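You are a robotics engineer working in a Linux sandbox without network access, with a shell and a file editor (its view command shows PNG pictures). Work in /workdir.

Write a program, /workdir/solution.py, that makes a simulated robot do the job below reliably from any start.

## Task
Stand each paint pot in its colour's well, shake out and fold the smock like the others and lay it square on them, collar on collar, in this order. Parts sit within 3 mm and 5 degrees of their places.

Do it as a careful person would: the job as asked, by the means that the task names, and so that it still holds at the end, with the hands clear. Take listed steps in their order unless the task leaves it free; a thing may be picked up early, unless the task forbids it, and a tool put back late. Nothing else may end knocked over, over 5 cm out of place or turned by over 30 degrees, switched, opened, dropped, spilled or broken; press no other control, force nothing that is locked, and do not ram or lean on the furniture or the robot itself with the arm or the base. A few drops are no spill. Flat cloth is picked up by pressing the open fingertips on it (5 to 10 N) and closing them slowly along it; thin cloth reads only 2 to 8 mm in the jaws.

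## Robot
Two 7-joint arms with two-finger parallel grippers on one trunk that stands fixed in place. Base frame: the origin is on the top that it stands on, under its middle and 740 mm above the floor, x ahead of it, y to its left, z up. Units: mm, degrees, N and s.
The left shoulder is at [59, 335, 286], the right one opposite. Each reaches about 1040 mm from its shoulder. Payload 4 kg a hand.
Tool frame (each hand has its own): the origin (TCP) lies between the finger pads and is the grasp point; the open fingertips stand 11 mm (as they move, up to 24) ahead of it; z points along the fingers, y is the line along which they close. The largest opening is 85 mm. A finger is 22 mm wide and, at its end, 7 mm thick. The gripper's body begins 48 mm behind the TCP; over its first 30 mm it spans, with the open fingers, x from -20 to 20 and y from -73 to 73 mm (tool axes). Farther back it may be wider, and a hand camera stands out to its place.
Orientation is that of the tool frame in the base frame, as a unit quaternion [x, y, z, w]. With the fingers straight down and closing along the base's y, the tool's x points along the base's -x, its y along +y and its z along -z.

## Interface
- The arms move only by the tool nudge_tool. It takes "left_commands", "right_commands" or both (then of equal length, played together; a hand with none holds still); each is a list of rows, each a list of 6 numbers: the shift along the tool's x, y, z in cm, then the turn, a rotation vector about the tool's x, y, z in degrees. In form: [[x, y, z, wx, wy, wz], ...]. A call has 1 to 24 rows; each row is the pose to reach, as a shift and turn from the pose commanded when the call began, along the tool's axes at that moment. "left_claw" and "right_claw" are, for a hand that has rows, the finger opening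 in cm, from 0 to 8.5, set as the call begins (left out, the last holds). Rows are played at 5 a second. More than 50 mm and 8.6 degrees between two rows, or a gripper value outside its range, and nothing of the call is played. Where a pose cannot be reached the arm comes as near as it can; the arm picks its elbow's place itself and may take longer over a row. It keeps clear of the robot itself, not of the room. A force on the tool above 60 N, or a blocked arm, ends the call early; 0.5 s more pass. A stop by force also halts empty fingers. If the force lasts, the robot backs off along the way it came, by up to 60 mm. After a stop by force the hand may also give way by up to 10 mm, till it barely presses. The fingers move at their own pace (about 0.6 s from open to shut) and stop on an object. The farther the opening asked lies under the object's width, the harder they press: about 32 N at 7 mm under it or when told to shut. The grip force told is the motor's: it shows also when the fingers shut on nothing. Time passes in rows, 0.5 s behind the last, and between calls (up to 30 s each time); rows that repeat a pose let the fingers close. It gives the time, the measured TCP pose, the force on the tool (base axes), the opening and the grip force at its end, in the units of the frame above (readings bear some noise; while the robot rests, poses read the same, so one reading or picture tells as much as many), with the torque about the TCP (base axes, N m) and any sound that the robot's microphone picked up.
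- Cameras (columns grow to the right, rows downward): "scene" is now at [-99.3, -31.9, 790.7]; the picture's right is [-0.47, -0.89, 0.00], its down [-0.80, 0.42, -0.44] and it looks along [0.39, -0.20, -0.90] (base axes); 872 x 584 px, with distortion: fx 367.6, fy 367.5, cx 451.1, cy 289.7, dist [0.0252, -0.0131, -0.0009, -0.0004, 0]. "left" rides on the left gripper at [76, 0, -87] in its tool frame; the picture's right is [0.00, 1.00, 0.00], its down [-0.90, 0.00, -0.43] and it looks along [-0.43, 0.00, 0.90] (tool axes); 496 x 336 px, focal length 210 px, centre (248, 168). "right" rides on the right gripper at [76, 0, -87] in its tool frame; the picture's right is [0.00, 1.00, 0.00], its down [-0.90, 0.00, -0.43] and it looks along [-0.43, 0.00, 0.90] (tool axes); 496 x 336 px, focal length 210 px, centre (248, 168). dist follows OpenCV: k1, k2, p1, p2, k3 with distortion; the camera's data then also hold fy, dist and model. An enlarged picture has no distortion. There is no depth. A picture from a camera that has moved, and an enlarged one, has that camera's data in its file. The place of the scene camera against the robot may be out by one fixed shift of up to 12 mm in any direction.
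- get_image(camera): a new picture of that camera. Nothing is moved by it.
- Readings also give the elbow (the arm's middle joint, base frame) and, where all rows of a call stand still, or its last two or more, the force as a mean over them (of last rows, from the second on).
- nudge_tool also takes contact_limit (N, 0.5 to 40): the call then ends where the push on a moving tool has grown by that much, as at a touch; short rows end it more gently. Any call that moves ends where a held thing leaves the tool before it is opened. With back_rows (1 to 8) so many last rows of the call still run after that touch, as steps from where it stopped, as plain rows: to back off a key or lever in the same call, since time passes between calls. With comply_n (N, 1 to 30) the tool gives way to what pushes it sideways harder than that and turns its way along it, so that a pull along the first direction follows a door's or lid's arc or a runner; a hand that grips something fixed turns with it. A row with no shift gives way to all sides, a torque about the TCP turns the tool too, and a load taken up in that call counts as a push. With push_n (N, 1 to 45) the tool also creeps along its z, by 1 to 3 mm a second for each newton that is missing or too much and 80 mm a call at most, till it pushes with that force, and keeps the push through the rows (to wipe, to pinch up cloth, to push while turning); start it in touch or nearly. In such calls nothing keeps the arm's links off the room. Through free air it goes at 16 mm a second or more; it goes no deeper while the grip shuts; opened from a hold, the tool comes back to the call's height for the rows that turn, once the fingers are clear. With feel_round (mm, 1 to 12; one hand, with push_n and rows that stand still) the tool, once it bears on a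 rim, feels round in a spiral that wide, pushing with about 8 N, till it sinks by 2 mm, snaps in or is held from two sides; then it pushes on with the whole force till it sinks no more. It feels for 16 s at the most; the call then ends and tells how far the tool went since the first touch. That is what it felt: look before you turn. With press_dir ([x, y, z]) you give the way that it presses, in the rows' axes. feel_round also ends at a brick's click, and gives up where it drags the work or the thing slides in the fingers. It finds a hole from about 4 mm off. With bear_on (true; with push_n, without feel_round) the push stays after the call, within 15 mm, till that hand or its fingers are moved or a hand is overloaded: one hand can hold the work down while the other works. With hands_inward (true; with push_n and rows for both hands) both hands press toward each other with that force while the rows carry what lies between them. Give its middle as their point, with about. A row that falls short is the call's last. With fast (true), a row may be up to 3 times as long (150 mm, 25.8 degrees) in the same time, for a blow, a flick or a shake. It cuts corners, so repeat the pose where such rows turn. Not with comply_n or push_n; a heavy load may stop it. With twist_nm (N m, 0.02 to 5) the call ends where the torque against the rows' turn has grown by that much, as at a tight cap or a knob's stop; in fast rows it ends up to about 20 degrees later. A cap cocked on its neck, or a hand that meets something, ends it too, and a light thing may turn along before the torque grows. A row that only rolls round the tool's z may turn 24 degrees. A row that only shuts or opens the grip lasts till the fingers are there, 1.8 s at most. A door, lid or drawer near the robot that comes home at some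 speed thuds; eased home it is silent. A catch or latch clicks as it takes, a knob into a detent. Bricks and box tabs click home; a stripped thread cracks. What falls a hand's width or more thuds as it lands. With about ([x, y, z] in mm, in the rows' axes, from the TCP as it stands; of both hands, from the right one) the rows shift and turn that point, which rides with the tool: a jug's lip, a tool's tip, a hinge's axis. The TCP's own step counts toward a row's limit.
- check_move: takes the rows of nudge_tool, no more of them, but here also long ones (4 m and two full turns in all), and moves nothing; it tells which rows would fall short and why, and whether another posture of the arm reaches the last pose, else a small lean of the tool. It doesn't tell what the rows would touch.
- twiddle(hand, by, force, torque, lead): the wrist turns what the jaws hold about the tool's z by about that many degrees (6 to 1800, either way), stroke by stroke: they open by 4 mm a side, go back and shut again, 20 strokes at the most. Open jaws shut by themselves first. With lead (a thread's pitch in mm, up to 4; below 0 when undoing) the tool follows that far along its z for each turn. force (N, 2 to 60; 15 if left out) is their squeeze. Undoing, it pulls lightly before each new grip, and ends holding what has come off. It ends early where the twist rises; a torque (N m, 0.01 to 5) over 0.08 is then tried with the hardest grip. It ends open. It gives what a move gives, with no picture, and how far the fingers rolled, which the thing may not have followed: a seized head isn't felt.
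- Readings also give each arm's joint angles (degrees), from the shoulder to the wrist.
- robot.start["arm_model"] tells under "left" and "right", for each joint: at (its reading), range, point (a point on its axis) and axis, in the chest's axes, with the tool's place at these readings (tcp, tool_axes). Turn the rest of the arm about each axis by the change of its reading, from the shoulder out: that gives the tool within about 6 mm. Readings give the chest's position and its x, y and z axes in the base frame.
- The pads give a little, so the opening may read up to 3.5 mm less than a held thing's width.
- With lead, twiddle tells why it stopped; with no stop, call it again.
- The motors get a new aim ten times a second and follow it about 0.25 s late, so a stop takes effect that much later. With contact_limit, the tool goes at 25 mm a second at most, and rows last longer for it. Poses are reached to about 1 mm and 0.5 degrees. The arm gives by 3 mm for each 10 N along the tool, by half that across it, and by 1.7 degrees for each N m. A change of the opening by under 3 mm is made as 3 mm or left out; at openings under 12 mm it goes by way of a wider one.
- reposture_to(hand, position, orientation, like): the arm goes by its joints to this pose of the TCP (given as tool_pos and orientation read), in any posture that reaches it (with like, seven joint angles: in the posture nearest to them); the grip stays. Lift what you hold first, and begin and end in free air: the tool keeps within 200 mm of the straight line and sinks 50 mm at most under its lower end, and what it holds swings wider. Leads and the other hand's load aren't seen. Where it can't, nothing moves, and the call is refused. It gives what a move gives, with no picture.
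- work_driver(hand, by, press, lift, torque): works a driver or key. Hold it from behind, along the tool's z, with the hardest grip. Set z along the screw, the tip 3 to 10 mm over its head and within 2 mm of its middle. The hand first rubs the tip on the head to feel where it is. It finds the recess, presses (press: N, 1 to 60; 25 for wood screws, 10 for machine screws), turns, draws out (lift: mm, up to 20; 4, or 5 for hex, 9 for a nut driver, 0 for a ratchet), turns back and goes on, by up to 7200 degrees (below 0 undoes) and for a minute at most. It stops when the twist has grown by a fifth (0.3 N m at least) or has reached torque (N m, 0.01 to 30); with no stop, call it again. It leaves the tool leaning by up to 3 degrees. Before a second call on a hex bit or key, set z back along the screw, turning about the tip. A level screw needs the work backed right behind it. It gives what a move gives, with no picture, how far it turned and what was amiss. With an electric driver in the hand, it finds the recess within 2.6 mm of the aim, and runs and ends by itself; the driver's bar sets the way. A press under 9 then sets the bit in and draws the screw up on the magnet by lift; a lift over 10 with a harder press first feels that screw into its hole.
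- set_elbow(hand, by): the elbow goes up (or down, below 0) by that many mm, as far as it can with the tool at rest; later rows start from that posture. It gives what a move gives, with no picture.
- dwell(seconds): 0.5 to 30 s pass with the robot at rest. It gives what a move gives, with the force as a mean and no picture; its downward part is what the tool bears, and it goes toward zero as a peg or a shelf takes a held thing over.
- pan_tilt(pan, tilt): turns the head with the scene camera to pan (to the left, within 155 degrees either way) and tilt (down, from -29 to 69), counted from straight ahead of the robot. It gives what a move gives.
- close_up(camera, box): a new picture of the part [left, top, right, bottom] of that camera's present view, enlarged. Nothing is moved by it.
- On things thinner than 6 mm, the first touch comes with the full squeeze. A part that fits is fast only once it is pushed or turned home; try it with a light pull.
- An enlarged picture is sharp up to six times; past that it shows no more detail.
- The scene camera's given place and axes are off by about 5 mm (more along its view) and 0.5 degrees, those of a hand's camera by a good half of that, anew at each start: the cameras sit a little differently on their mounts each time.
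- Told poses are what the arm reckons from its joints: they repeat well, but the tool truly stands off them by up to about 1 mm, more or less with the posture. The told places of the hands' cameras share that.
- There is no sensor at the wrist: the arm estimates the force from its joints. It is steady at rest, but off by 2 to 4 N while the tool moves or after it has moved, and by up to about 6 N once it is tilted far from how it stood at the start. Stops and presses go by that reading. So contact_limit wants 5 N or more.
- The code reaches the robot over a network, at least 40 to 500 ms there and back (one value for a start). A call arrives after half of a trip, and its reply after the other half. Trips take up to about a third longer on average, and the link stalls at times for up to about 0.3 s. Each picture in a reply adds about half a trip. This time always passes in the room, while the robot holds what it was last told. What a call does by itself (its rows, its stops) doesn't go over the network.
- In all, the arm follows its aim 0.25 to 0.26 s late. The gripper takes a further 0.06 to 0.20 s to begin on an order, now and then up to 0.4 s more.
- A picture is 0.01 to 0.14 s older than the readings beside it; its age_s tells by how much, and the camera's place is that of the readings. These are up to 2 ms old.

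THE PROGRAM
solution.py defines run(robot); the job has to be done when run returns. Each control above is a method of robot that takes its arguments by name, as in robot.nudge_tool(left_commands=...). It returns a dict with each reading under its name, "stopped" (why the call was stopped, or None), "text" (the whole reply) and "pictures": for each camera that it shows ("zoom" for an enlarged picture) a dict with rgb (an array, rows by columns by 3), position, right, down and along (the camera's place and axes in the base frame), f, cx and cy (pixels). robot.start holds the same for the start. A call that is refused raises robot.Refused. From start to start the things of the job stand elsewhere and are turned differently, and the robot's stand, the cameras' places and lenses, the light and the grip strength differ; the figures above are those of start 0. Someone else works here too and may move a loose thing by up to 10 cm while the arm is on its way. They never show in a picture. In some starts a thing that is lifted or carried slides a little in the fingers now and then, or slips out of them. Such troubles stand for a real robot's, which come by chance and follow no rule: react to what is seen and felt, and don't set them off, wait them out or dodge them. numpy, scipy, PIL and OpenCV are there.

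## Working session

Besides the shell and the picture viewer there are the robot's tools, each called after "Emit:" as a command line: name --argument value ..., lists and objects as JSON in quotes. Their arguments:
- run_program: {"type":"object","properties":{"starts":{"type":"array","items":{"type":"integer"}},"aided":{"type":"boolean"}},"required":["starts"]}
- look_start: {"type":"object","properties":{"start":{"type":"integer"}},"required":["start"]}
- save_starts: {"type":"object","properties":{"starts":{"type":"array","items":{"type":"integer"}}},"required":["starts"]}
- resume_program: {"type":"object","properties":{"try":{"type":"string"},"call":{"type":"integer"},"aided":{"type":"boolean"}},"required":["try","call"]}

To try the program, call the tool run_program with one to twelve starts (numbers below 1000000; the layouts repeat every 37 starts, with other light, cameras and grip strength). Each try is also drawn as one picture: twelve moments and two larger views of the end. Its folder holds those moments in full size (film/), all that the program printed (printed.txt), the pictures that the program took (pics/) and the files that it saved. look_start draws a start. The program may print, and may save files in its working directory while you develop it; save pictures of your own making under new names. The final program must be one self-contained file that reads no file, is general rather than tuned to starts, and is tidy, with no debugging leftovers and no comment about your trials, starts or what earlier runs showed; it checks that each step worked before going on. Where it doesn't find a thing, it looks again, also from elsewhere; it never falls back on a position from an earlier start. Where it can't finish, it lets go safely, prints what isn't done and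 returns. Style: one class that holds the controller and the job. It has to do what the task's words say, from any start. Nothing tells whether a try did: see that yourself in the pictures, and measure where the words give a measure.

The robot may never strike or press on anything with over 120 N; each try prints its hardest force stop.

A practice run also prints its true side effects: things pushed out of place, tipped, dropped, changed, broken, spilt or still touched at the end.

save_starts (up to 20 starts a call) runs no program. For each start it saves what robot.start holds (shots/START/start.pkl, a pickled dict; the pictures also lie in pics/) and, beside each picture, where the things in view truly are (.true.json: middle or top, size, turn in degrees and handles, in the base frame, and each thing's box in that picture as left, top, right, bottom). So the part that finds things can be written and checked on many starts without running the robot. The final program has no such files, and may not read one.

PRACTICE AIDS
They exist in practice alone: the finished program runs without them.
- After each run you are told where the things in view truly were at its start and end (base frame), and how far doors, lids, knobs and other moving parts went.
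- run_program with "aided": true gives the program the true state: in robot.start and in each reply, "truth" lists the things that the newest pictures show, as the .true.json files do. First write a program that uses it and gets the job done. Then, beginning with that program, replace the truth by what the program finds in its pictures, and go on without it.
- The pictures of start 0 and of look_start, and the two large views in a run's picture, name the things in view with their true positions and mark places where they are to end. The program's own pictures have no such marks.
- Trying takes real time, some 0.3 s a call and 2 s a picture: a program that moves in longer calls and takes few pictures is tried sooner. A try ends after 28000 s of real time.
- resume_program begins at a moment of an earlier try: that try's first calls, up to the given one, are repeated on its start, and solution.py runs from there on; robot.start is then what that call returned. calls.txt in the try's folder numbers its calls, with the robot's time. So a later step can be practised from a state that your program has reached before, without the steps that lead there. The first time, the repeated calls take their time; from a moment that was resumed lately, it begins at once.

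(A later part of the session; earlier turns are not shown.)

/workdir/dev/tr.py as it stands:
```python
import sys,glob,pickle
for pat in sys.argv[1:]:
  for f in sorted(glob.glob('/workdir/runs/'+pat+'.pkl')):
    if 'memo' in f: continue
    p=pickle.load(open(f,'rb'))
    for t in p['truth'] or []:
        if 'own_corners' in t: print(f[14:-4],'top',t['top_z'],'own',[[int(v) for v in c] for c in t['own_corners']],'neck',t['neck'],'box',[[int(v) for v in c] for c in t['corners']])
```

View /workdir/dev/v.jpg

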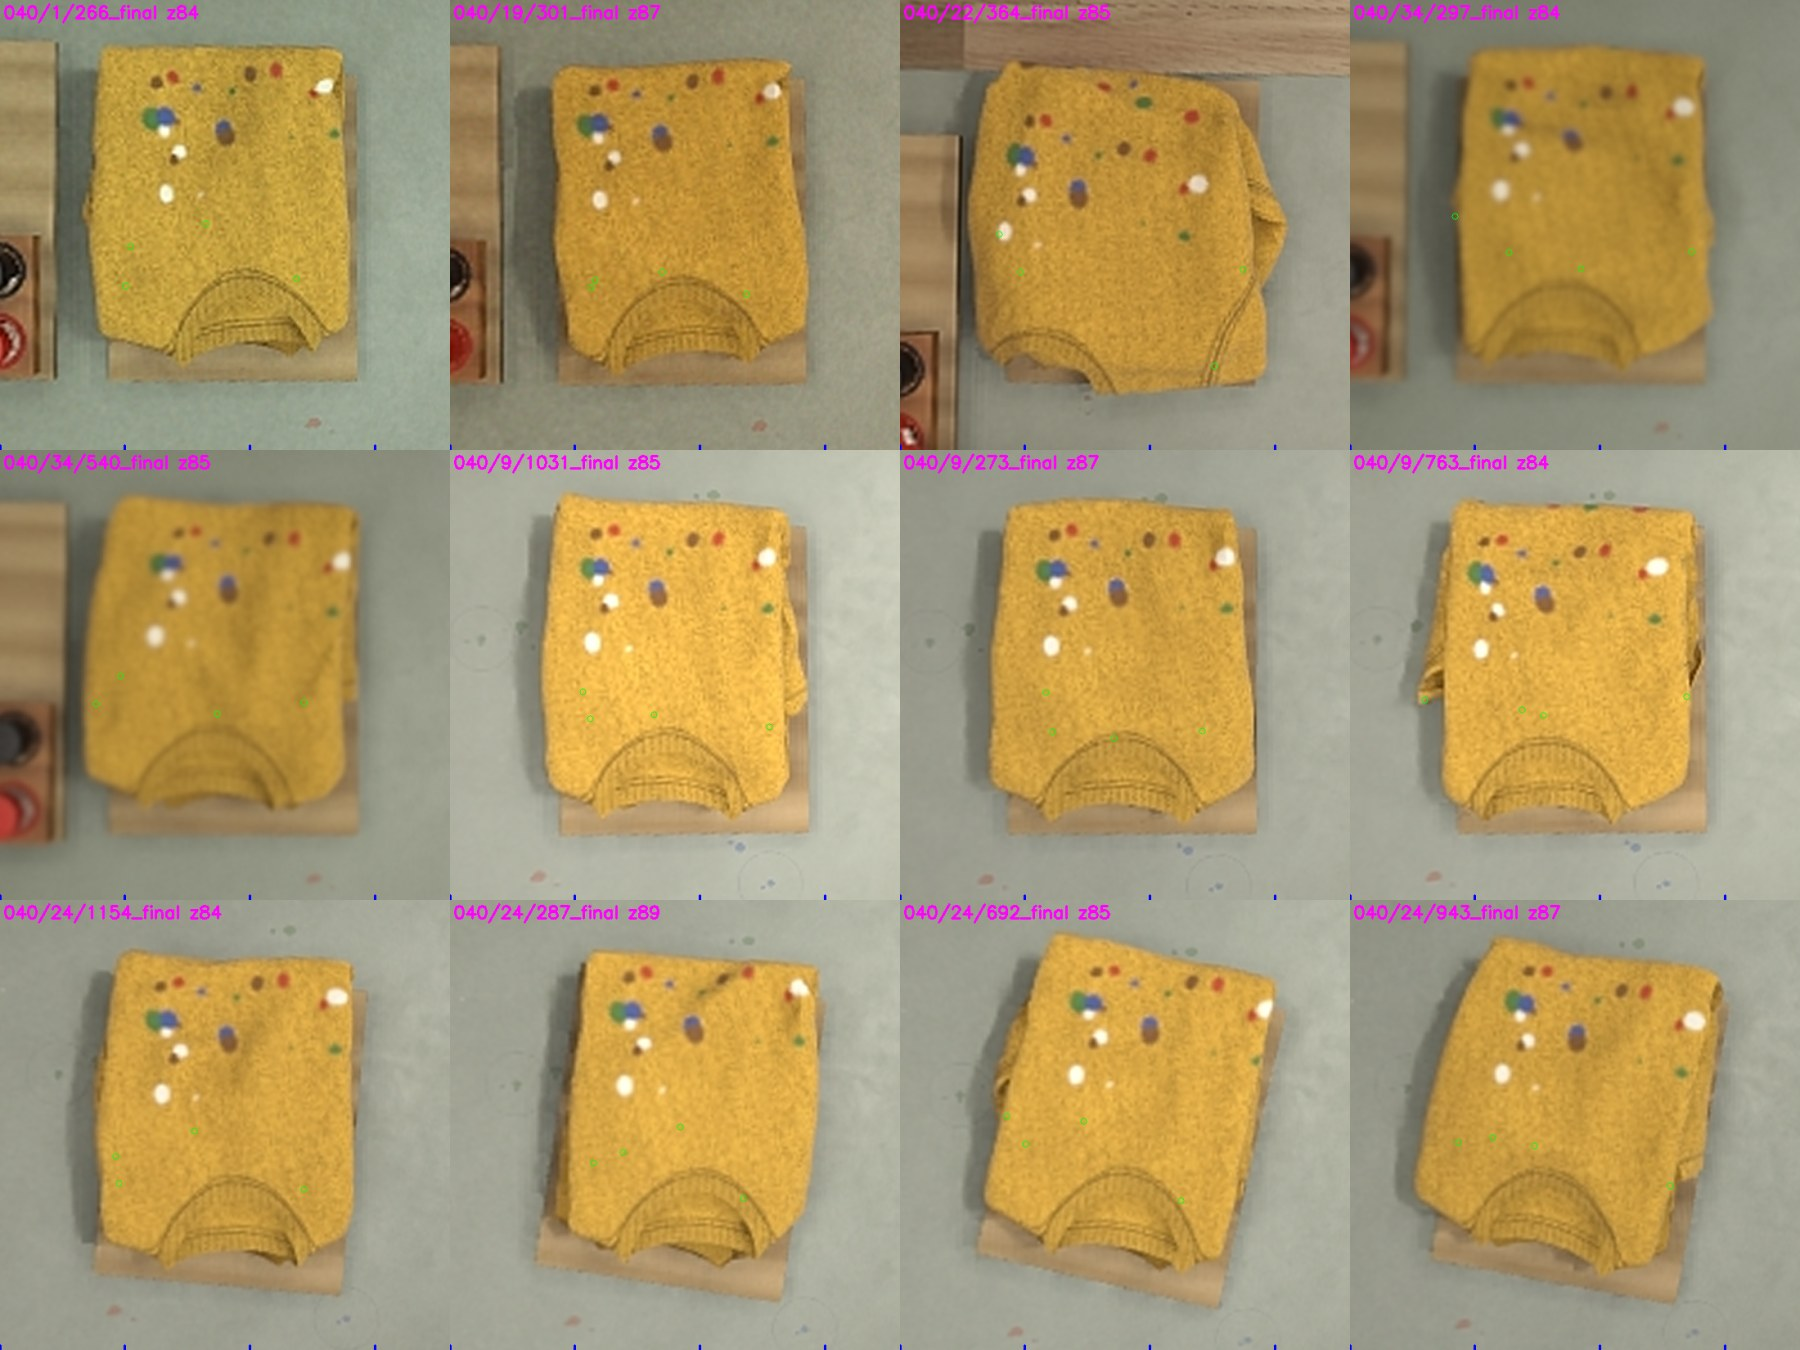

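```bash
cd /workdir; for s in 1 6 9 19 20 22 24 34; do echo "=== $s $(grep -o 'real=[0-9./]*' runs/040_start$s/log.txt | tail -1)"; ls -l --time-style=full-iso runs/040_start$s/log.txt | cut -c30-; grep -n -A3 -B3 -iE "force" runs/040_start$s/log.txt | grep -v "push_n" | grep -iE -A2 "60|blocked" | cut -c1-220 | head -12; done; python dev/tr.py '040_start1/*final' '040_start19/*final' '040_start34/*final' '040_start9/*final' '040_start24/*final'; tail -1 runs/040_start19/log.txt
```

```text
=== 1 real=4.1/1600
4 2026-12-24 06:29:34.791188473 +0000 runs/040_start1/log.txt
112-      R n=4 [319.5  76.   73.6  59.8  -0.    0.3] w=37.7 F=[-1.3, 1.2, -0.8] q=[60, 37, 5, 97, -4, 46, 6]
113-[46] nudge_tool  real=1.5/77 t=75.4  
114-      R n=3 [319.7  74.2  57.3  60.3  -0.3  -0. ] w=37.7 F=[-0.9, 0.4, -0.8] q=[61, 38, 6, 97, -5, 45, 8]
115:[47] nudge_tool  real=1.8/79 t=77.7 stopped in row 7 (right hand): the force on the tool changed by as much as was asked; the commanded pose now lies on the row's line, as far along as the tool got contact_limit=6
116-      R n=7 [319.2  75.6  43.9  59.9   0.3  -0.2] w=37.7 F=[-0.4, 1.1, -0.8] q=[61, 40, 6, 98, -5, 43, 7]
117-   SHORT {'right': array([319.2,  75. ,  38.5,  60. ,   0. ,   0. ])}
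118-NOTE seat orange [-0.   0.5 -0.6 -0.1  0.3 -0.2]
--
--
196-   SHORT {'right': array([258.2,  15.3,  38.6,  60. ,   0. ,   0. ])}
197-NOTE seat blue [-0.3 -0.1 -0.9 -0.1  0.3 -0.2]
--
=== 6 real=4.0/4106
0 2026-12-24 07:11:54.589344686 +0000 runs/040_start6/log.txt
229-      R n=7 [255.4  51.5  43.9  60.3  -0.1  -0.5] w=38.1 F=[-0.5, -1.0, 1.2] q=[59, 36, -5, 108, 5, 37, -7]
230-   SHORT {'right': array([255.7,  51.6,  38.5,  60. ,   0. ,   0. ])}
231-NOTE seat black [-0.3 -0.1 -0.6  0.3 -0.1 -0.5]
--
--
331-      R n=3 [819.1 -74.6 421.  -27.1  39.7  13.2] w=3.1 F=[0.3, -1.9, -1.7] q=[21, 40, 8, 39, -7, 60, -43]
332:[153] nudge_tool  real=19.4/510 t=276.8 stopped in row 11 (left hand): the force on the tool changed by as much as was asked; the commanded pose now lies on the row's line, as far along as the tool got contact_limit=
333-      L n=15 [521.3 225.  419.7 -45.4   0.8  -0.4] w=3.1 F=[2.7, -0.1, 0.2] q=[-1, 25, -27, 52, 11, 105, 25]
=== 9 real=1.8/9083
63 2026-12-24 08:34:18.860537083 +0000 runs/040_start9/log.txt
116-      R n=7 [316.8 274.2  43.6  60.3  -0.3   0.1] w=37.6 F=[0.0, 1.1, 3.2] q=[70, 60, 9, 52, -9, 68, -2]
117-   SHORT {'right': array([317. , 273.6,  38.5,  60. ,   0. ,   0. ])}
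118-NOTE seat orange [-0.3  0.7 -0.9  0.3 -0.3  0.1]
--
--
160-      R n=3 [256.4 274.5  57.7  45.    0.1   0. ] w=37.6 F=[0.9, -1.0, 1.5] q=[78, 56, 14, 59, -12, 66, -20]
161:[70] nudge_tool  real=3.8/130 t=128.9 stopped in row 7 (right hand): the force on the tool changed by as much as was asked; the commanded pose now lies on the row's line, as far along as the tool got contact_limit=6
162-      R n=7 [256.7 274.   44.   45.2  -0.4   0.1] w=37.6 F=[1.1, -0.7, 1.7] q=[77, 57, 13, 59, -13, 65, -19]
--
208-NOTE seat red [   0.1   -0.2   -2.1 -360.1   -0.1    0.1]
--
240-      L n=3 [318.2 158.4  75.1 -29.9   0.2  -0.2] w=37.6 F=[1.0, -0.1, 0.7] q=[17, 22, -21, 128, 15, 32, -19]
=== 19 real=3.7/1756
5 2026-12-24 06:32:13.380235966 +0000 runs/040_start19/log.txt
109-      R n=4 [318.6  70.9  72.6  60.2  -0.3  -0. ] w=37.6 F=[0.2, -1.0, -0.2] q=[65, 37, 12, 98, -10, 47, 12]
110-[44] nudge_tool  real=0.9/76 t=70.9  
111-      R n=3 [316.7  70.2  58.1  59.7   0.3  -0.2] w=37.6 F=[0.6, -0.1, 0.5] q=[66, 38, 12, 99, -10, 45, 12]
--
113-      R n=7 [317.1  70.5  44.5  60.1  -0.2   0. ] w=37.6 F=[1.7, -1.6, 0.1] q=[64, 39, 11, 99, -11, 43, 13]
114-   SHORT {'right': array([317.2,  70.3,  38.5,  60. ,   0. ,   0. ])}
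115-NOTE seat orange [-0.1  0.2  0.   0.1 -0.2  0. ]
--
--
155-      R n=3 [257.4  12.6  58.2  60.4   0.    0. ] w=37.6 F=[0.6, -0.8, -0.6] q=[67, 30, 10, 114, -9, 36, 9]
156:[68] nudge_tool  real=2.4/106 t=96.0 stopped in row 7 (right hand): the force on the tool changed by as much as was asked; the commanded pose now lies on the row's line, as far along as the tool got contact_limit=6
157-      R n=7 [257.8  13.2  44.8  59.9   0.1   0.1] w=37.6 F=[1.0, 0.4, 1.8] q=[67, 32, 10, 115, -10, 33, 9]
=== 20 real=2.7/254
6 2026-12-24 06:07:46.553246979 +0000 runs/040_start20/log.txt
247-      R n=3 [160.5 107.8  60.   75.3   0.2  -0. ] w=37.5 F=[-0.7, 0.8, -0.1] q=[73, 35, -6, 104, 5, 41, -6]
248:[117] nudge_tool  real=2.4/164 t=187.5 stopped in row 7 (right hand): the force on the tool changed by as much as was asked; the commanded pose now lies on the row's line, as far along as the tool got contact_limit=6
249-      R n=7 [159.7 107.5  45.7  75.    0.2  -0. ] w=37.5 F=[-1.0, 0.0, 0.9] q=[74, 37, -5, 104, 5, 39, -7]
--
321-      L n=15 [ 329.5 -122.1   55.6  -45.2   38.8  -38.6] w=37.3 F=[1.3, 0.3, -3.3] q=[79, 50, 7, 140, -23, -60, -10]
322-[154] nudge_tool  real=1.2/215 t=234.6  
323-      L n=3 [ 330.7 -122.2   42.   -45.    38.7  -39.1] w=37.3 F=[0.8, -1.6, -3.9] q=[78, 53, 7, 140, -22, -64, -12]
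--
357-      L n=15 [159.5 162.3  75.4 -60.   -9.9  17.4] w=37.5 F=[2.9, -2.3, 2.3] q=[62, 24, 4, 130, -1, 46, 2]
358-[172] nudge_tool  real=1.1/245 t=266.1  
359-      L n=3 [159.7 162.3  61.1 -59.8  -9.8  17.4] w=37.5 F=[0.0, -0.8, 1.9] q=[62, 26, 3, 131, -1, 43, 2]
360:[173] nudge_tool  real=1.8/247 t=267.8 stopped in row 5 (left hand): the force on the tool changed by as much as was asked; the commanded pose now lies on the row's line, as far along as the tool got contact_limit=6
=== 22 real=2.6/2235
1 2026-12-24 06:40:10.691585334 +0000 runs/040_start22/log.txt
107-      R n=4 [217.  -24.1  72.9  60.2   0.6   0.2] w=37.2 F=[-1.2, -0.4, 0.3] q=[52, 25, -14, 123, 11, 33, -14]
108-[43] nudge_tool  real=1.5/65 t=64.6  
109-      R n=3 [216.7 -26.2  58.3  59.9  -0.1  -0.2] w=37.2 F=[-1.5, 0.5, 0.1] q=[52, 27, -13, 123, 12, 31, -14]
--
112-   SHORT {'right': array([216.8, -25.1,  38.5,  60. ,   0. ,   0. ])}
113-NOTE seat orange [-0.3  0.1 -0.5 -0.2 -0.5  0.1]
--
--
179-      R n=15 [324.9 169.8  55.1  60.1  27.6  47.6] w=37.7 F=[-2.1, -2.1, 1.6] q=[82, 52, 25, 136, 7, -60, -22]
180-[79] nudge_tool  real=1.5/106 t=104.9  
181-      R n=3 [324.4 171.2  42.   60.1  27.5  47.6] w=37.7 F=[-1.5, -1.9, 0.0] q=[82, 54, 24, 136, 6, -62, -22]
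182:[80] nudge_tool  real=2.1/108 t=106.9 stopped in row 7 (right hand): the force on the tool changed by as much as was asked; the commanded pose now lies on the row's line, as far along as the tool got contact_limit=6
=== 24 real=1.0/8837
21 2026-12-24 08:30:13.544290909 +0000 runs/040_start24/log.txt
191-      R n=4 [254.5  53.6  74.1  60.    0.1   0.3] w=38.0 F=[0.6, 1.2, 1.2] q=[61, 32, -3, 107, 2, 41, -5]
192-[85] nudge_tool  real=1.4/127 t=119.9  
193-      R n=3 [253.4  52.4  58.1  60.   -0.   -0.2] w=38.0 F=[1.2, 0.2, -0.3] q=[61, 34, -2, 108, 2, 39, -5]
194:[86] nudge_tool  real=2.1/130 t=121.8 stopped in row 7 (right hand): the force on the tool changed by as much as was asked; the commanded pose now lies on the row's line, as far along as the tool got contact_limit=6
195-      R n=7 [254.2  53.5  45.9  60.    0.   -0.3] w=38.0 F=[0.3, 0.1, 2.0] q=[61, 35, -2, 108, 2, 37, -5]
196-   SHORT {'right': array([254. ,  53. ,  39.1,  60. ,   0. ,   0. ])}
197-NOTE seat black [ 0.2  0.5  0.8  0.   0.  -0.3]
--
--
268-[123] nudge_tool  real=1.1/167 t=160.4  
269-      R n=3 [435.4   1.4  47.9  45.3  14.   14. ] w=37.6 F=[2.1, 0.2, -0.9] q=[38, 34, -3, 117, 0, 10, 5]
270:[124] nudge_tool  real=2.1/169 t=162.9 stopped in row 9 (right hand): the force on the tool changed by as much as was asked; the commanded pose now lies on the row's line, as far along as the tool got contact_limit=6
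=== 34 real=0.7/4623
57 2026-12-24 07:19:58.546760730 +0000 runs/040_start34/log.txt
109-      R n=4 [259.4 -27.9  72.9  60.    0.1  -0.1] w=37.6 F=[-2.0, -1.5, -0.7] q=[45, 27, -16, 119, 12, 36, -9]
110-[44] nudge_tool  real=1.6/77 t=76.3  
111-      R n=3 [258.8 -28.3  58.1  60.    0.1  -0.1] w=37.6 F=[-0.2, -1.0, 2.3] q=[46, 29, -15, 120, 13, 33, -10]
112:[45] nudge_tool  real=3.0/80 t=78.7 stopped in row 7 (right hand): the force on the tool changed by as much as was asked; the commanded pose now lies on the row's line, as far along as the tool got contact_limit=6
113-      R n=7 [258.2 -27.8  43.9  60.    0.    0. ] w=37.6 F=[0.1, -0.1, 1.1] q=[46, 31, -14, 121, 14, 30, -10]
114-   SHORT {'right': array([258.3, -28.2,  38.6,  60. ,   0. ,   0. ])}
115-NOTE seat green [-0.1  0.4 -0.7  0.   0.   0. ]
--
--
185-      R n=9 [ 260.6 -143.    73.    45.2    0.    -0.1] w=37.6 F=[-2.4, -0.1, 2.0] q=[23, 20, -25, 134, 18, 29, -17]
186-[82] nudge_tool  real=1.5/130 t=126.0  
187-      R n=3 [ 261.  -143.    58.1   44.7    0.    -0.1] w=37.6 F=[-2.0, -0.2, 0.3] q=[25, 23, -22, 135, 20, 25, -19]
040_start1/266_final top 84.0 own [[316, -296, 56], [342, -163, 59], [311, -159, 57], [360, -223, 64]] neck [264.0, -256.0, 52.0] box [[489, -332, 67], [497, -145, 69], [271, -139, 58], [274, -335, 55]]
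040_start19/301_final top 87.0 own [[306, -303, 61], [311, -179, 62], [317, -182, 68], [324, -236, 70]] neck [258.0, -248.0, 52.0] box [[482, -337, 68], [480, -154, 66], [262, -160, 55], [278, -348, 54]]
040_start34/297_final top 84.0 own [[341, -437, 44], [367, -248, 61], [339, -291, 58], [326, -349, 59]] neck [257.0, -325.0, 52.0] box [[492, -441, 66], [492, -261, 64], [244, -272, 57], [288, -452, 44]]
040_start34/540_final top 85.0 own [[341, -405, 52], [361, -258, 58], [338, -239, 44], [331, -336, 56]] neck [267.0, -325.0, 52.0] box [[488, -445, 61], [499, -258, 68], [279, -230, 59], [268, -420, 64]]
040_start9/1031_final top 85.0 own [[318, -316, 56], [345, -167, 58], [324, -173, 59], [327, -224, 62]] neck [258.0, -234.0, 54.0] box [[482, -332, 67], [502, -155, 60], [267, -144, 57], [259, -322, 57]]
040_start9/273_final top 87.0 own [[317, -304, 65], [347, -179, 57], [316, -184, 57], [311, -233, 55]] neck [258.0, -236.0, 52.0] box [[491, -155, 74], [272, -138, 57], [275, -344, 42], [489, -326, 78]]
040_start9/763_final top 84.0 own [[342, -334, 64], [339, -124, 52], [331, -202, 60], [327, -219, 71]] neck [255.0, -223.0, 56.0] box [[490, -148, 53], [258, -144, 52], [270, -329, 53], [486, -341, 63]]
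040_start24/1154_final top 84.0 own [[549, -273, 56], [461, -148, 60], [448, -165, 53], [520, -178, 57]] neck [472.0, -267.0, 52.0] box [[697, -175, 76], [580, -40, 61], [408, -192, 62], [540, -323, 50]]
040_start24/287_final top 89.0 own [[540, -260, 59], [498, -166, 57], [475, -155, 54], [544, -184, 64]] neck [482.0, -255.0, 52.0] box [[590, -37, 59], [422, -179, 59], [510, -304, 53], [707, -173, 68]]
040_start24/692_final top 85.0 own [[543, -252, 53], [492, -106, 54], [487, -132, 59], [533, -152, 62]] neck [479.0, -243.0, 52.0] box [[622, -35, 65], [430, -145, 61], [529, -307, 57], [718, -184, 57]]
040_start24/943_final top 87.0 own [[570, -272, 57], [497, -145, 57], [475, -128, 55], [516, -173, 61]] neck [465.0, -234.0, 52.0] box [[606, -34, 62], [418, -135, 54], [513, -305, 52], [708, -193, 58]]
TRUTH end [{'name': 'paint pot', 'centre': [259.0, -44.0, 40.0], 'size': [38.0, 38.0, 45.0], 'yaw': 165.0, 'tilt': 0, 'foot_top_z': [17.0, 62.0]}, {'name': 'paint pot', 'centre': [259.0, 15.0, 40.0], 'size': [38.0, 38.0, 45.0], 'yaw': -145.0, 'tilt': 0, 'foot_top_z': [17.0, 62.0]}, {'name': 'paint pot', 'centre': [259.0, 72.0, 40.0], 'size': [38.0, 38.0, 45.0], 'yaw': 112.0, 'tilt': 0, 'foot_top_z': [17.0, 62.0]}, {'name': 'paint pot', 'centre': [319.0, -44.0, 40.0], 'size': [38.0, 38.0, 45.0], 'yaw': -124.0, 'tilt': 0, 'foot_top_z': [17.0, 62.0]}, {'name': 'paint pot', 'centre': [318.0, 72.0, 40.0], 'size': [38.0, 38.0, 45.0], 'yaw': 165.0, 'tilt': 0, 'foot_top_z': [17.0, 62.0]}, {'name': 'yellow painting smock', 'centre': [422.0, -725.0, 63.0], 'corners': [[542.0, -790.0, 69.0], [491.0, -614.0, 66.0], [283.0, -678.0, 55.0], [348.0, -855.0, 54.0]], 'top_z': 87.0, 'own_corners': [[363.0, -804.0, 61.0], [334.0, -684.0, 61.0], [341.0, -684.0, 68.0], [362.0, -735.0, 70.0]], 'lies_open':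 0.31, 'neck': [302.0, -764.0, 52.0]}]
```

```bash
cd /workdir; grep -nE "NOTE|SHORT" runs/040_start20/log.txt | tail -22 | cut -c1-250; tail -40 runs/040_start20/log.txt | cut -c1-200
```

```text
243:NOTE held red [-0.5 -1.7] 0.84
250:   SHORT {'right': array([159.8, 107.2,  40.2,  75. ,   0. ,   0. ])}
251:NOTE seat red [-0.1  0.3 -0.5  0.   0.2 -0. ]
260:NOTE seated red [ 0.4 -0.8 -0.8] 0.71
265:NOTE pot black [408.  240.4  54.5] 0.94 [411.7 243.7  20.2 105.9] 0.38
266:NOTE route black 0.881888679875658 right [array([408. , 240.4,  36. ,  60. ,   0. ,   0. ]), array([218.1, 106.1,  44.5,  45. ,   0. ,   0. ]), 38, True]
279:NOTE ring black [220.2 106.4  27. ] 0.87 0.89
281:NOTE held black [ 1.  -0.8] 0.96
288:   SHORT {'right': array([219.4, 105.7,  39.3,  45. ,   0. ,   0. ])}
289:NOTE seat black [ 0.3 -0.1 -0.1  0.2  0.2  0.2]
298:NOTE seated black [-0.1  0.4  0.2] 0.76
303:NOTE pot blue [470.4 118.7  23.8] 0.56 [462.3 120.4  18.3  -4.7] 0.76
310:NOTE pot blue [469.  118.4  17.5] 0.55 [462.6 119.2  17.4  -3.8] 0.75
311:NOTE route blue 13.170529733195297 left [array([467.7, 118.9,  11.9,  -3.8, -34.9,   2.3]), array([ 330.5, -122.1,   27.6,  315. ,   38.9,  -38.9]), 38, False]
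326:   SHORT {'left': array([ 330.5, -122.1,   21.6,  315. ,   38.9,  -38.9])}
339:NOTE pot blue [ 322.5 -121.1   44.5] 0.76 [ 319.6 -111.9   40.6  109.7] 0.35
340:NOTE route blue 6.692184811451348 left [array([ 320.4, -117.5,   27.7,  300. ,  -10. ,   17.3]), array([156.7, 168.6,  45.2, 300. , -10. ,  17.3]), 38, True]
353:NOTE ring blue [159.3 162.1  27. ] 0.88 0.82
355:NOTE held blue [-4.4 -1.9] 0.46
362:   SHORT {'left': array([159.5, 161.9,  41.1, 300. , -10. ,  17.3])}
363:NOTE seat blue [  -0.6    0.2    5.4 -359.9   -0.2   -0.1]
372:NOTE seated blue [ 0.4 -1.2 -1. ] 0.82
      L n=13 [288.6 -58.4  96.9 -59.6   2.5  -4.2] w=85.3 F=[-0.1, -1.9, 0.4] q=[45, 31, -20, 106, 16, 41, -15]
[161] get_image left real=0.5/228
[162] close_up left real=0.5/228
NOTE pot blue [ 322.5 -121.1   44.5] 0.76 [ 319.6 -111.9   40.6  109.7] 0.35
NOTE route blue 6.692184811451348 left [array([ 320.4, -117.5,   27.7,  300. ,  -10. ,   17.3]), array([156.7, 168.6,  45.2, 300. , -10. ,  17.3]), 38, True]
[163] nudge_tool  real=1.8/230 t=252.4  left_claw=5.0
      L n=6 [ 328.4 -130.4   71.3  -59.6   -9.9   17.2] w=50.0 F=[0.4, -0.3, 3.2] q=[56, 59, -9, 55, 7, 87, -4]
[164] nudge_tool  real=1.0/231 t=253.8  
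      L n=4 [ 319.9 -118.1   27.7  -60.1  -10.    17.2] w=50.0 F=[0.0, -2.3, 2.8] q=[56, 60, -9, 61, 7, 79, -4]
[165] nudge_tool  real=1.7/233 t=255.7  left_claw=2.9
      L n=2 [ 320.5 -118.4   27.9  -60.1  -10.1   17.1] w=37.5 F=[-0.1, -0.9, 3.9] q=[56, 60, -9, 61, 7, 80, -4]
[166] nudge_tool  real=1.6/235 t=257.1  
      L n=4 [ 320.3 -117.1  103.7  -60.1   -9.9   17.6] w=37.5 F=[1.4, -0.3, 0.0] q=[56, 54, -9, 58, 7, 89, -4]
[167] nudge_tool  real=3.4/238 t=260.6  
      L n=14 [100.9 139.2  97.   30.6   3.3   6.1] w=37.5 F=[0.1, -0.8, 0.1] q=[98, 10, 16, 141, 3, 36, -115]
[168] get_image left real=1.0/239
[169] close_up left real=0.7/240
NOTE ring blue [159.3 162.1  27. ] 0.88 0.82
[170] close_up left real=0.5/240
NOTE held blue [-4.4 -1.9] 0.46
[171] nudge_tool  real=3.1/244 t=264.9  
      L n=15 [159.5 162.3  75.4 -60.   -9.9  17.4] w=37.5 F=[2.9, -2.3, 2.3] q=[62, 24, 4, 130, -1, 46, 2]
[172] nudge_tool  real=1.1/245 t=266.1  
      L n=3 [159.7 162.3  61.1 -59.8  -9.8  17.4] w=37.5 F=[0.0, -0.8, 1.9] q=[62, 26, 3, 131, -1, 43, 2]
[173] nudge_tool  real=1.8/247 t=267.8 stopped in row 5 (left hand): the force on the tool changed by as much as was asked; the commanded pose now lies on the row's line, as far along as the tool got 
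      L n=7 [158.9 162.   52.5 -59.9 -10.2  17.2] w=37.5 F=[-0.4, -1.6, 1.5] q=[62, 28, 3, 131, -2, 41, 3]
   SHORT {'left': array([159.5, 161.9,  41.1, 300. , -10. ,  17.3])}
NOTE seat blue [  -0.6    0.2    5.4 -359.9   -0.2   -0.1]
[174] nudge_tool  real=1.2/248 t=269.2  left_claw=4.6
      L n=2 [158.9 161.4  52.3 -60.  -10.1  17.3] w=45.9 F=[-0.4, -0.4, 2.1] q=[62, 28, 3, 131, -2, 41, 3]
[175] nudge_tool  real=1.0/249 t=270.5  
      L n=3 [166.4 150.5 105.6 -60.  -10.2  17.2] w=45.9 F=[-0.1, -2.4, 1.7] q=[61, 20, 3, 126, -1, 54, 2]
[176] nudge_tool  real=1.4/250 t=271.7  
      L n=3 [151.9 173.7 133.6 -59.6  -2.2   3.4] w=45.9 F=[0.6, -1.3, 0.4] q=[61, 0, 2, 140, 0, 44, 1]
[177] get_image left real=0.6/251
[178] close_up left real=0.6/251
NOTE seated blue [ 0.4 -1.2 -1. ] 0.82
[179] nudge_tool  real=2.7/254 t=274.8  left_claw=8.5
      L n=10 [479.  358.9 331.1   4.1  -0.    0.1] w=85.3 F=[0.5, -1.0, 0.5] q=[24, 16, 39, 82, -10, 86, 10]
TRUTH end [{'name': 'paint pot', 'centre': [160.0, 106.0, 40.0], 'size': [38.0, 38.0, 45.0], 'yaw': -23.0, 'tilt': 0, 'foot_top_z': [17.0, 62.0]}, {'name': 'paint pot', 'centre': [159.0, 165.0, 40.0],
```

```bash
cd /workdir; grep -nE "green" runs/040_start20/log.txt | cut -c1-250; grep -n -B22 -A12 "seated green" runs/040_start20/log.txt | cut -c1-200; ls runs/040_start20/pics | sed -n 1,80p | tr '\n' ' '; for s in 1 24; do grep -n -B8 -A8 -E "stopped in row.*(exceed|above|over|60 N)" runs/040_start$s/log.txt | cut -c1-260; done
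```

```text
12:NOTE ring green [160.  215.9  27. ] 0.7 0.74
21:NOTE ring green [162.4 216.9  27. ] 0.65 0.7
32:NOTE ring green [159.2 222.9  27. ] 0.74 0.75
43:NOTE ring green [161.4 218.8  27. ] 0.7 0.7
55:NOTE ring green [157.7 221.4  27. ] 0.77 0.78
64:NOTE ring green [161.  221.7  27. ] 0.76 0.84
75:NOTE ring green [160.4 226.5  27. ] 0.74 0.81
84:NOTE ring green [161.4 223.5  27. ] 0.72 0.81
133:NOTE pot green [316.2  96.3  54.8] 0.81 [310.3  97.5   4.4 259.5] 0.35
134:NOTE route green 5.377611355924299 right [array([317.2,  98.1,  36.2,  60. ,   5. ,   8.7]), array([158.3, 224.8,  44.7, 135. ,  -7.1,   7.1]), 38, True]
147:NOTE ring green [160. 223.  27.] 0.82 0.87
149:NOTE held green [-0.8  0. ] 0.84
157:NOTE seat green [-0.  -0.1 -0.5  0.2 -0.2 -0.1]
166:NOTE seated green [-5.1  4.2  7.5] 0.59
144-      R n=12 [205.8 176.4  97.7 135.3  -3.9   3.4] w=37.5 F=[-0.8, -0.6, -0.1] q=[60, 40, -18, 87, 9, 52, 56]
145-[61] get_image right real=0.5/88
146-[62] close_up right real=0.6/89
147-NOTE ring green [160. 223.  27.] 0.82 0.87
148-[63] close_up right real=0.9/90
149-NOTE held green [-0.8  0. ] 0.84
150-[64] nudge_tool  real=1.6/91 t=97.8  
151-      R n=4 [158.4 225.1  72.8 135.2  -6.6   7.1] w=37.5 F=[-1.5, -0.3, -0.7] q=[64, 44, -20, 85, 8, 47, 53]
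152-[65] nudge_tool  real=0.8/92 t=99.0  
153-      R n=3 [157.9 224.6  58.1 134.6  -7.3   7. ] w=37.5 F=[-1.7, -0.3, 0.2] q=[63, 46, -20, 86, 8, 45, 53]
154-[66] nudge_tool  real=1.9/94 t=101.2 stopped in row 7 (right hand): the force on the tool changed by as much as was asked; the commanded pose now lies on the row's line, as far along as the tool g
155-      R n=7 [158.  225.   44.2 135.2  -7.3   7. ] w=37.5 F=[-1.2, -0.8, 1.0] q=[63, 47, -20, 86, 8, 44, 53]
156-   SHORT {'right': array([158. , 225.1,  38.7, 135. ,  -7.1,   7.1])}
157-NOTE seat green [-0.  -0.1 -0.5  0.2 -0.2 -0.1]
158-[67] nudge_tool  real=1.2/95 t=102.4  right_claw=4.6
159-      R n=2 [158.  224.9  44.1 135.2  -7.3   7. ] w=46.4 F=[-1.1, -0.5, 0.4] q=[63, 47, -20, 86, 8, 44, 53]
160-[68] nudge_tool  real=0.9/96 t=103.8  
161-      R n=3 [162.9 220.7 105.3 135.2  -7.3   7.1] w=46.4 F=[-0.7, -0.6, 0.0] q=[62, 42, -21, 84, 7, 51, 54]
162-[69] nudge_tool  real=0.8/97 t=105.0  
163-      R n=2 [169.9 250.1 121.4 135.2   3.6  17.6] w=46.4 F=[-1.7, -0.2, 0.3] q=[71, 36, -14, 93, 15, 35, 43]
164-[70] get_image right real=0.5/98
165-[71] close_up right real=0.4/98
166:NOTE seated green [-5.1  4.2  7.5] 0.59
167-[72] nudge_tool  real=4.0/102 t=110.8  right_claw=8.5
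168-      R n=20 [ 479.3 -330.9  328.7   -0.1    0.2    0.1] w=85.3 F=[-0.9, -0.5, -0.1] q=[17, 15, 23, 82, -6, 84, 6]
169-[73] get_image scene real=1.6/104
170-[74] nudge_tool  real=1.0/105 t=112.8  left_claw=8.5
171-      L n=5 [288.  367.6 405.3  -0.2   3.3  -0.2] w=85.3 F=[0.3, -2.9, 1.1] q=[30, -17, 26, 96, 7, 96, -3]
172-[75] get_image left real=0.4/105
173-[76] reposture_to  real=1.3/106 t=115.4  hand=left
174-      L n=0 [479.1 360.4 329.5   4.   -0.    0.1] w=85.3 F=[1.1, -0.2, 0.8] q=[-4, 15, 0, 81, 0, 85, 0]
175-[77] nudge_tool  real=0.4/107 t=116.2  left_claw=8.5
176-      L n=1 [478.2 359.6 331.    4.    0.1   0.1] w=85.3 F=[-0.2, -0.6, 0.1] q=[-4, 14, 0, 81, 0, 85, 0]
177-[78] nudge_tool  real=1.6/108 t=119.4  right_claw=8.5
178-      R n=9 [274.1 -36.1 403.3  -0.2   4.7   0.1] w=85.3 F=[-0.3, -0.3, -1.0] q=[54, 5, -4, 80, 4, 93, -58]
000_left.json 000_left.png 000_right.json 000_right.png 000_scene.json 000_scene.png 001_scene.json 001_scene.png 007_left.json 007_left.png 008_zoom.json 008_zoom.png 011_left.json 011_left.png 012_zoom.json 012_zoom.png 015_left.json 015_left.png 016_zoom.json 016_zoom.png 021_left.json 021_left.png 022_zoom.json 022_zoom.png 026_right.json 026_right.png 027_zoom.json 027_zoom.png 029_right.json 029_right.png 030_zoom.json 030_zoom.png 034_right.json 034_right.png 035_zoom.json 035_zoom.png 038_right.json 038_right.png 039_zoom.json 039_zoom.png 041_scene.json 041_scene.png 043_right.json 043_right.png 044_zoom.json 044_zoom.png 052_right.json 052_right.png 053_zoom.json 053_zoom.png 054_zoom.json 054_zoom.png 062_right.json 062_right.png 063_zoom.json 063_zoom.png 066_right.json 066_right.png 067_zoom.json 067_zoom.png 074_right.json 074_right.png 075_zoom.json 075_zoom.png 077_zoom.json 077_zoom.png 085_right.json 085_right.png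 086_zoom.json 086_zoom.png 089_scene.json 089_scene.png 091_left.json 091_left.png 096_right.json 096_right.png 100_right.json 100_right.png 104_right.json 104_right.png 345-      R n=1 [ 629.1 -578.7  419.9  -70.    14.6   -6.7] w=3.6 F=[0.5, 3.2, 0.6] q=[-18, 33, 16, 38, -10, 93, -42]
346-NOTE span 465.6495220100846
347-[159] nudge_tool  real=33.4/516 t=244.1  fast=True
348-      L n=11 [ 632.  -110.7  419.8  -89.7   23.6  -17.6] w=3.1 F=[-0.7, -2.3, -1.1] q=[28, 40, -32, 34, 26, 79, 43]
349-      R n=11 [ 627.7 -578.6  419.8  -70.    14.6   -6.7] w=3.6 F=[-0.4, 4.3, 0.7] q=[-18, 33, 16, 39, -10, 93, -42]
350-[160] nudge_tool  real=37.0/553 t=249.2  
351-      L n=22 [ 216.1 -108.8   15.   -89.8    0.2   -0.2] w=3.1 F=[1.0, -1.6, 1.2] q=[54, 45, -25, 102, 28, 40, -5]
352-      R n=22 [ 214.8 -569.1   13.6  -70.3    0.1    0.2] w=3.6 F=[-1.1, 3.2, 0.8] q=[-51, 30, 9, 136, -18, 15, 6]
353:[161] nudge_tool  real=7.5/560 t=250.2 stopped in row 1 (left hand): the force on the tool passed its limit at 60 N (the readings are from after the stop); the commanded pose is now the measured one left_claw=3.0 right_claw=3.0
354-      L n=2 [ 214.7 -108.5   14.2  -90.2   -0.6   -0.4] w=28.1 F=[0.4, -0.3, 1.0] q=[53, 45, -26, 102, 28, 40, -4]
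355-      R n=2 [ 215.  -569.2   12.7  -70.3    0.1    0.2] w=29.6 F=[-1.9, 1.2, -0.4] q=[-51, 30, 9, 136, -18, 15, 6]
356-[162] nudge_tool  real=12.9/573 t=252.6  
357-      L n=5 [ 215.7 -109.1  126.1  -90.    -0.1   -0.2] w=10.4 F=[-0.3, 0.8, 0.8] q=[50, 34, -31, 96, 21, 56, 1]
358-      R n=5 [ 214.5 -569.1  123.3  -70.3    0.1    0.2] w=29.6 F=[-1.1, 1.3, -0.7] q=[-41, 12, 20, 129, -6, 40, -5]
359-[163] set_elbow  real=1.2/575 t=253.8  hand=left by=250
360-      L n=0 [ 215.7 -109.   126.2  -90.    -0.1   -0.2] w=10.4 F=[0.1, 0.4, 1.5] q=[54, 33, -25, 96, 16, 54, 5]
361-[164] nudge_tool  real=4.5/579 t=258.1  left_claw=8.5
1255-NOTE fit [ 368.8 -201.9   48.8] [484.2  31.1] misfit 8.3 panel 82 slant 72 area 871 False True
1256-NOTE pinch {'right': array([238.5, -38.1,   7. , 343.2,   0. ,  -0. ])}
1257-[521] nudge_tool  real=3.6/4209 t=1105.9  right_claw=4.5
1258-      R n=14 [237.9 -39.4  28.6 -16.4  -0.2   0.1] w=45.2 F=[-0.9, -0.6, -1.0] q=[50, 31, -11, 125, 13, 25, -87]
1259-[522] nudge_tool  real=4.5/4213 t=1107.3  contact_limit=10
1260-      R n=3 [238.5 -38.4   7.5 -16.9   0.4   0.1] w=45.2 F=[-0.3, 0.1, 0.3] q=[53, 34, -8, 126, 14, 20, -89]
1261-[523] nudge_tool  real=9.5/4223 t=1109.2  push_n=7
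1262-      R n=3 [239.  -37.1   6.2 -16.8   0.4   0.2] w=46.1 F=[-2.5, -0.5, 5.5] q=[53, 34, -8, 126, 14, 20, -89]
1263:[524] nudge_tool  real=5.1/4228 t=1110.1 stopped in row 1 (right hand): the force on the tool passed its limit at 60 N (the readings are from after the stop); the commanded pose is now the measured one right_claw=0.0 push_n=7
1264-      R n=2 [240.1 -33.3   9.2 -16.7   0.2   0.8] w=25.6 F=[-1.5, -0.3, 0.5] q=[52, 34, -9, 126, 13, 20, -88]
1265-[525] nudge_tool  real=9.6/4237 t=1113.6  right_claw=8.5
1266-      R n=14 [ 441.3 -123.2  443.7   45.1    3.9    3.7] w=85.1 F=[-0.7, -0.1, -0.1] q=[20, 14, -11, 61, 1, 100, 15]
1267-[526] get_image right real=0.7/4238
1268-NOTE paint 0
1269-[527] nudge_tool  real=0.7/4239 t=1114.6  
1270-      R n=1 [ 441.4 -123.6  443.8   45.     3.8    3.7] w=85.1 F=[-0.7, 0.5, -0.2] q=[20, 14, -11, 61, 1, 100, 15]
1271-NOTE fit [ 368.6 -202.    48. ] [485.6  30.6] misfit 8.5 panel 81 slant 73 area 865 False False
```

```bash
cd /workdir; cat runs/040_start*/log.txt | grep -oE "stopped in row.*" | sed -E 's/[0-9.]+/N/g' | cut -c1-170 | sort | uniq -c | sort -rn | head -20; grep -h "NOTE seated" runs/0[234]*_start*/log.txt | awk '{print $NF}' | sort -n | head -20 | tr '\n' ' '
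```

```text
     84 stopped in row N (right hand): the force on the tool changed by as much as was asked; the commanded pose now lies on the row's line, as far along as the tool got contact_
     32 stopped in row N (left hand): the force on the tool changed by as much as was asked; the commanded pose now lies on the row's line, as far along as the tool got contact_l
      1 stopped in row N (right hand): the held thing left the tool; the commanded pose is now the measured one 
      1 stopped in row N (right hand): the force on the tool passed its limit at N N (the readings are from after the stop); the commanded pose is now the measured one right_claw
      1 stopped in row N (left hand): the force on the tool passed its limit at N N (the readings are from after the stop); the commanded pose is now the measured one left_claw=N
0.49 0.54 0.56 0.57 0.59 0.6 0.6 0.6 0.6 0.61 0.61 0.61 0.62 0.62 0.62 0.62 0.62 0.62 0.62 0.63 
```

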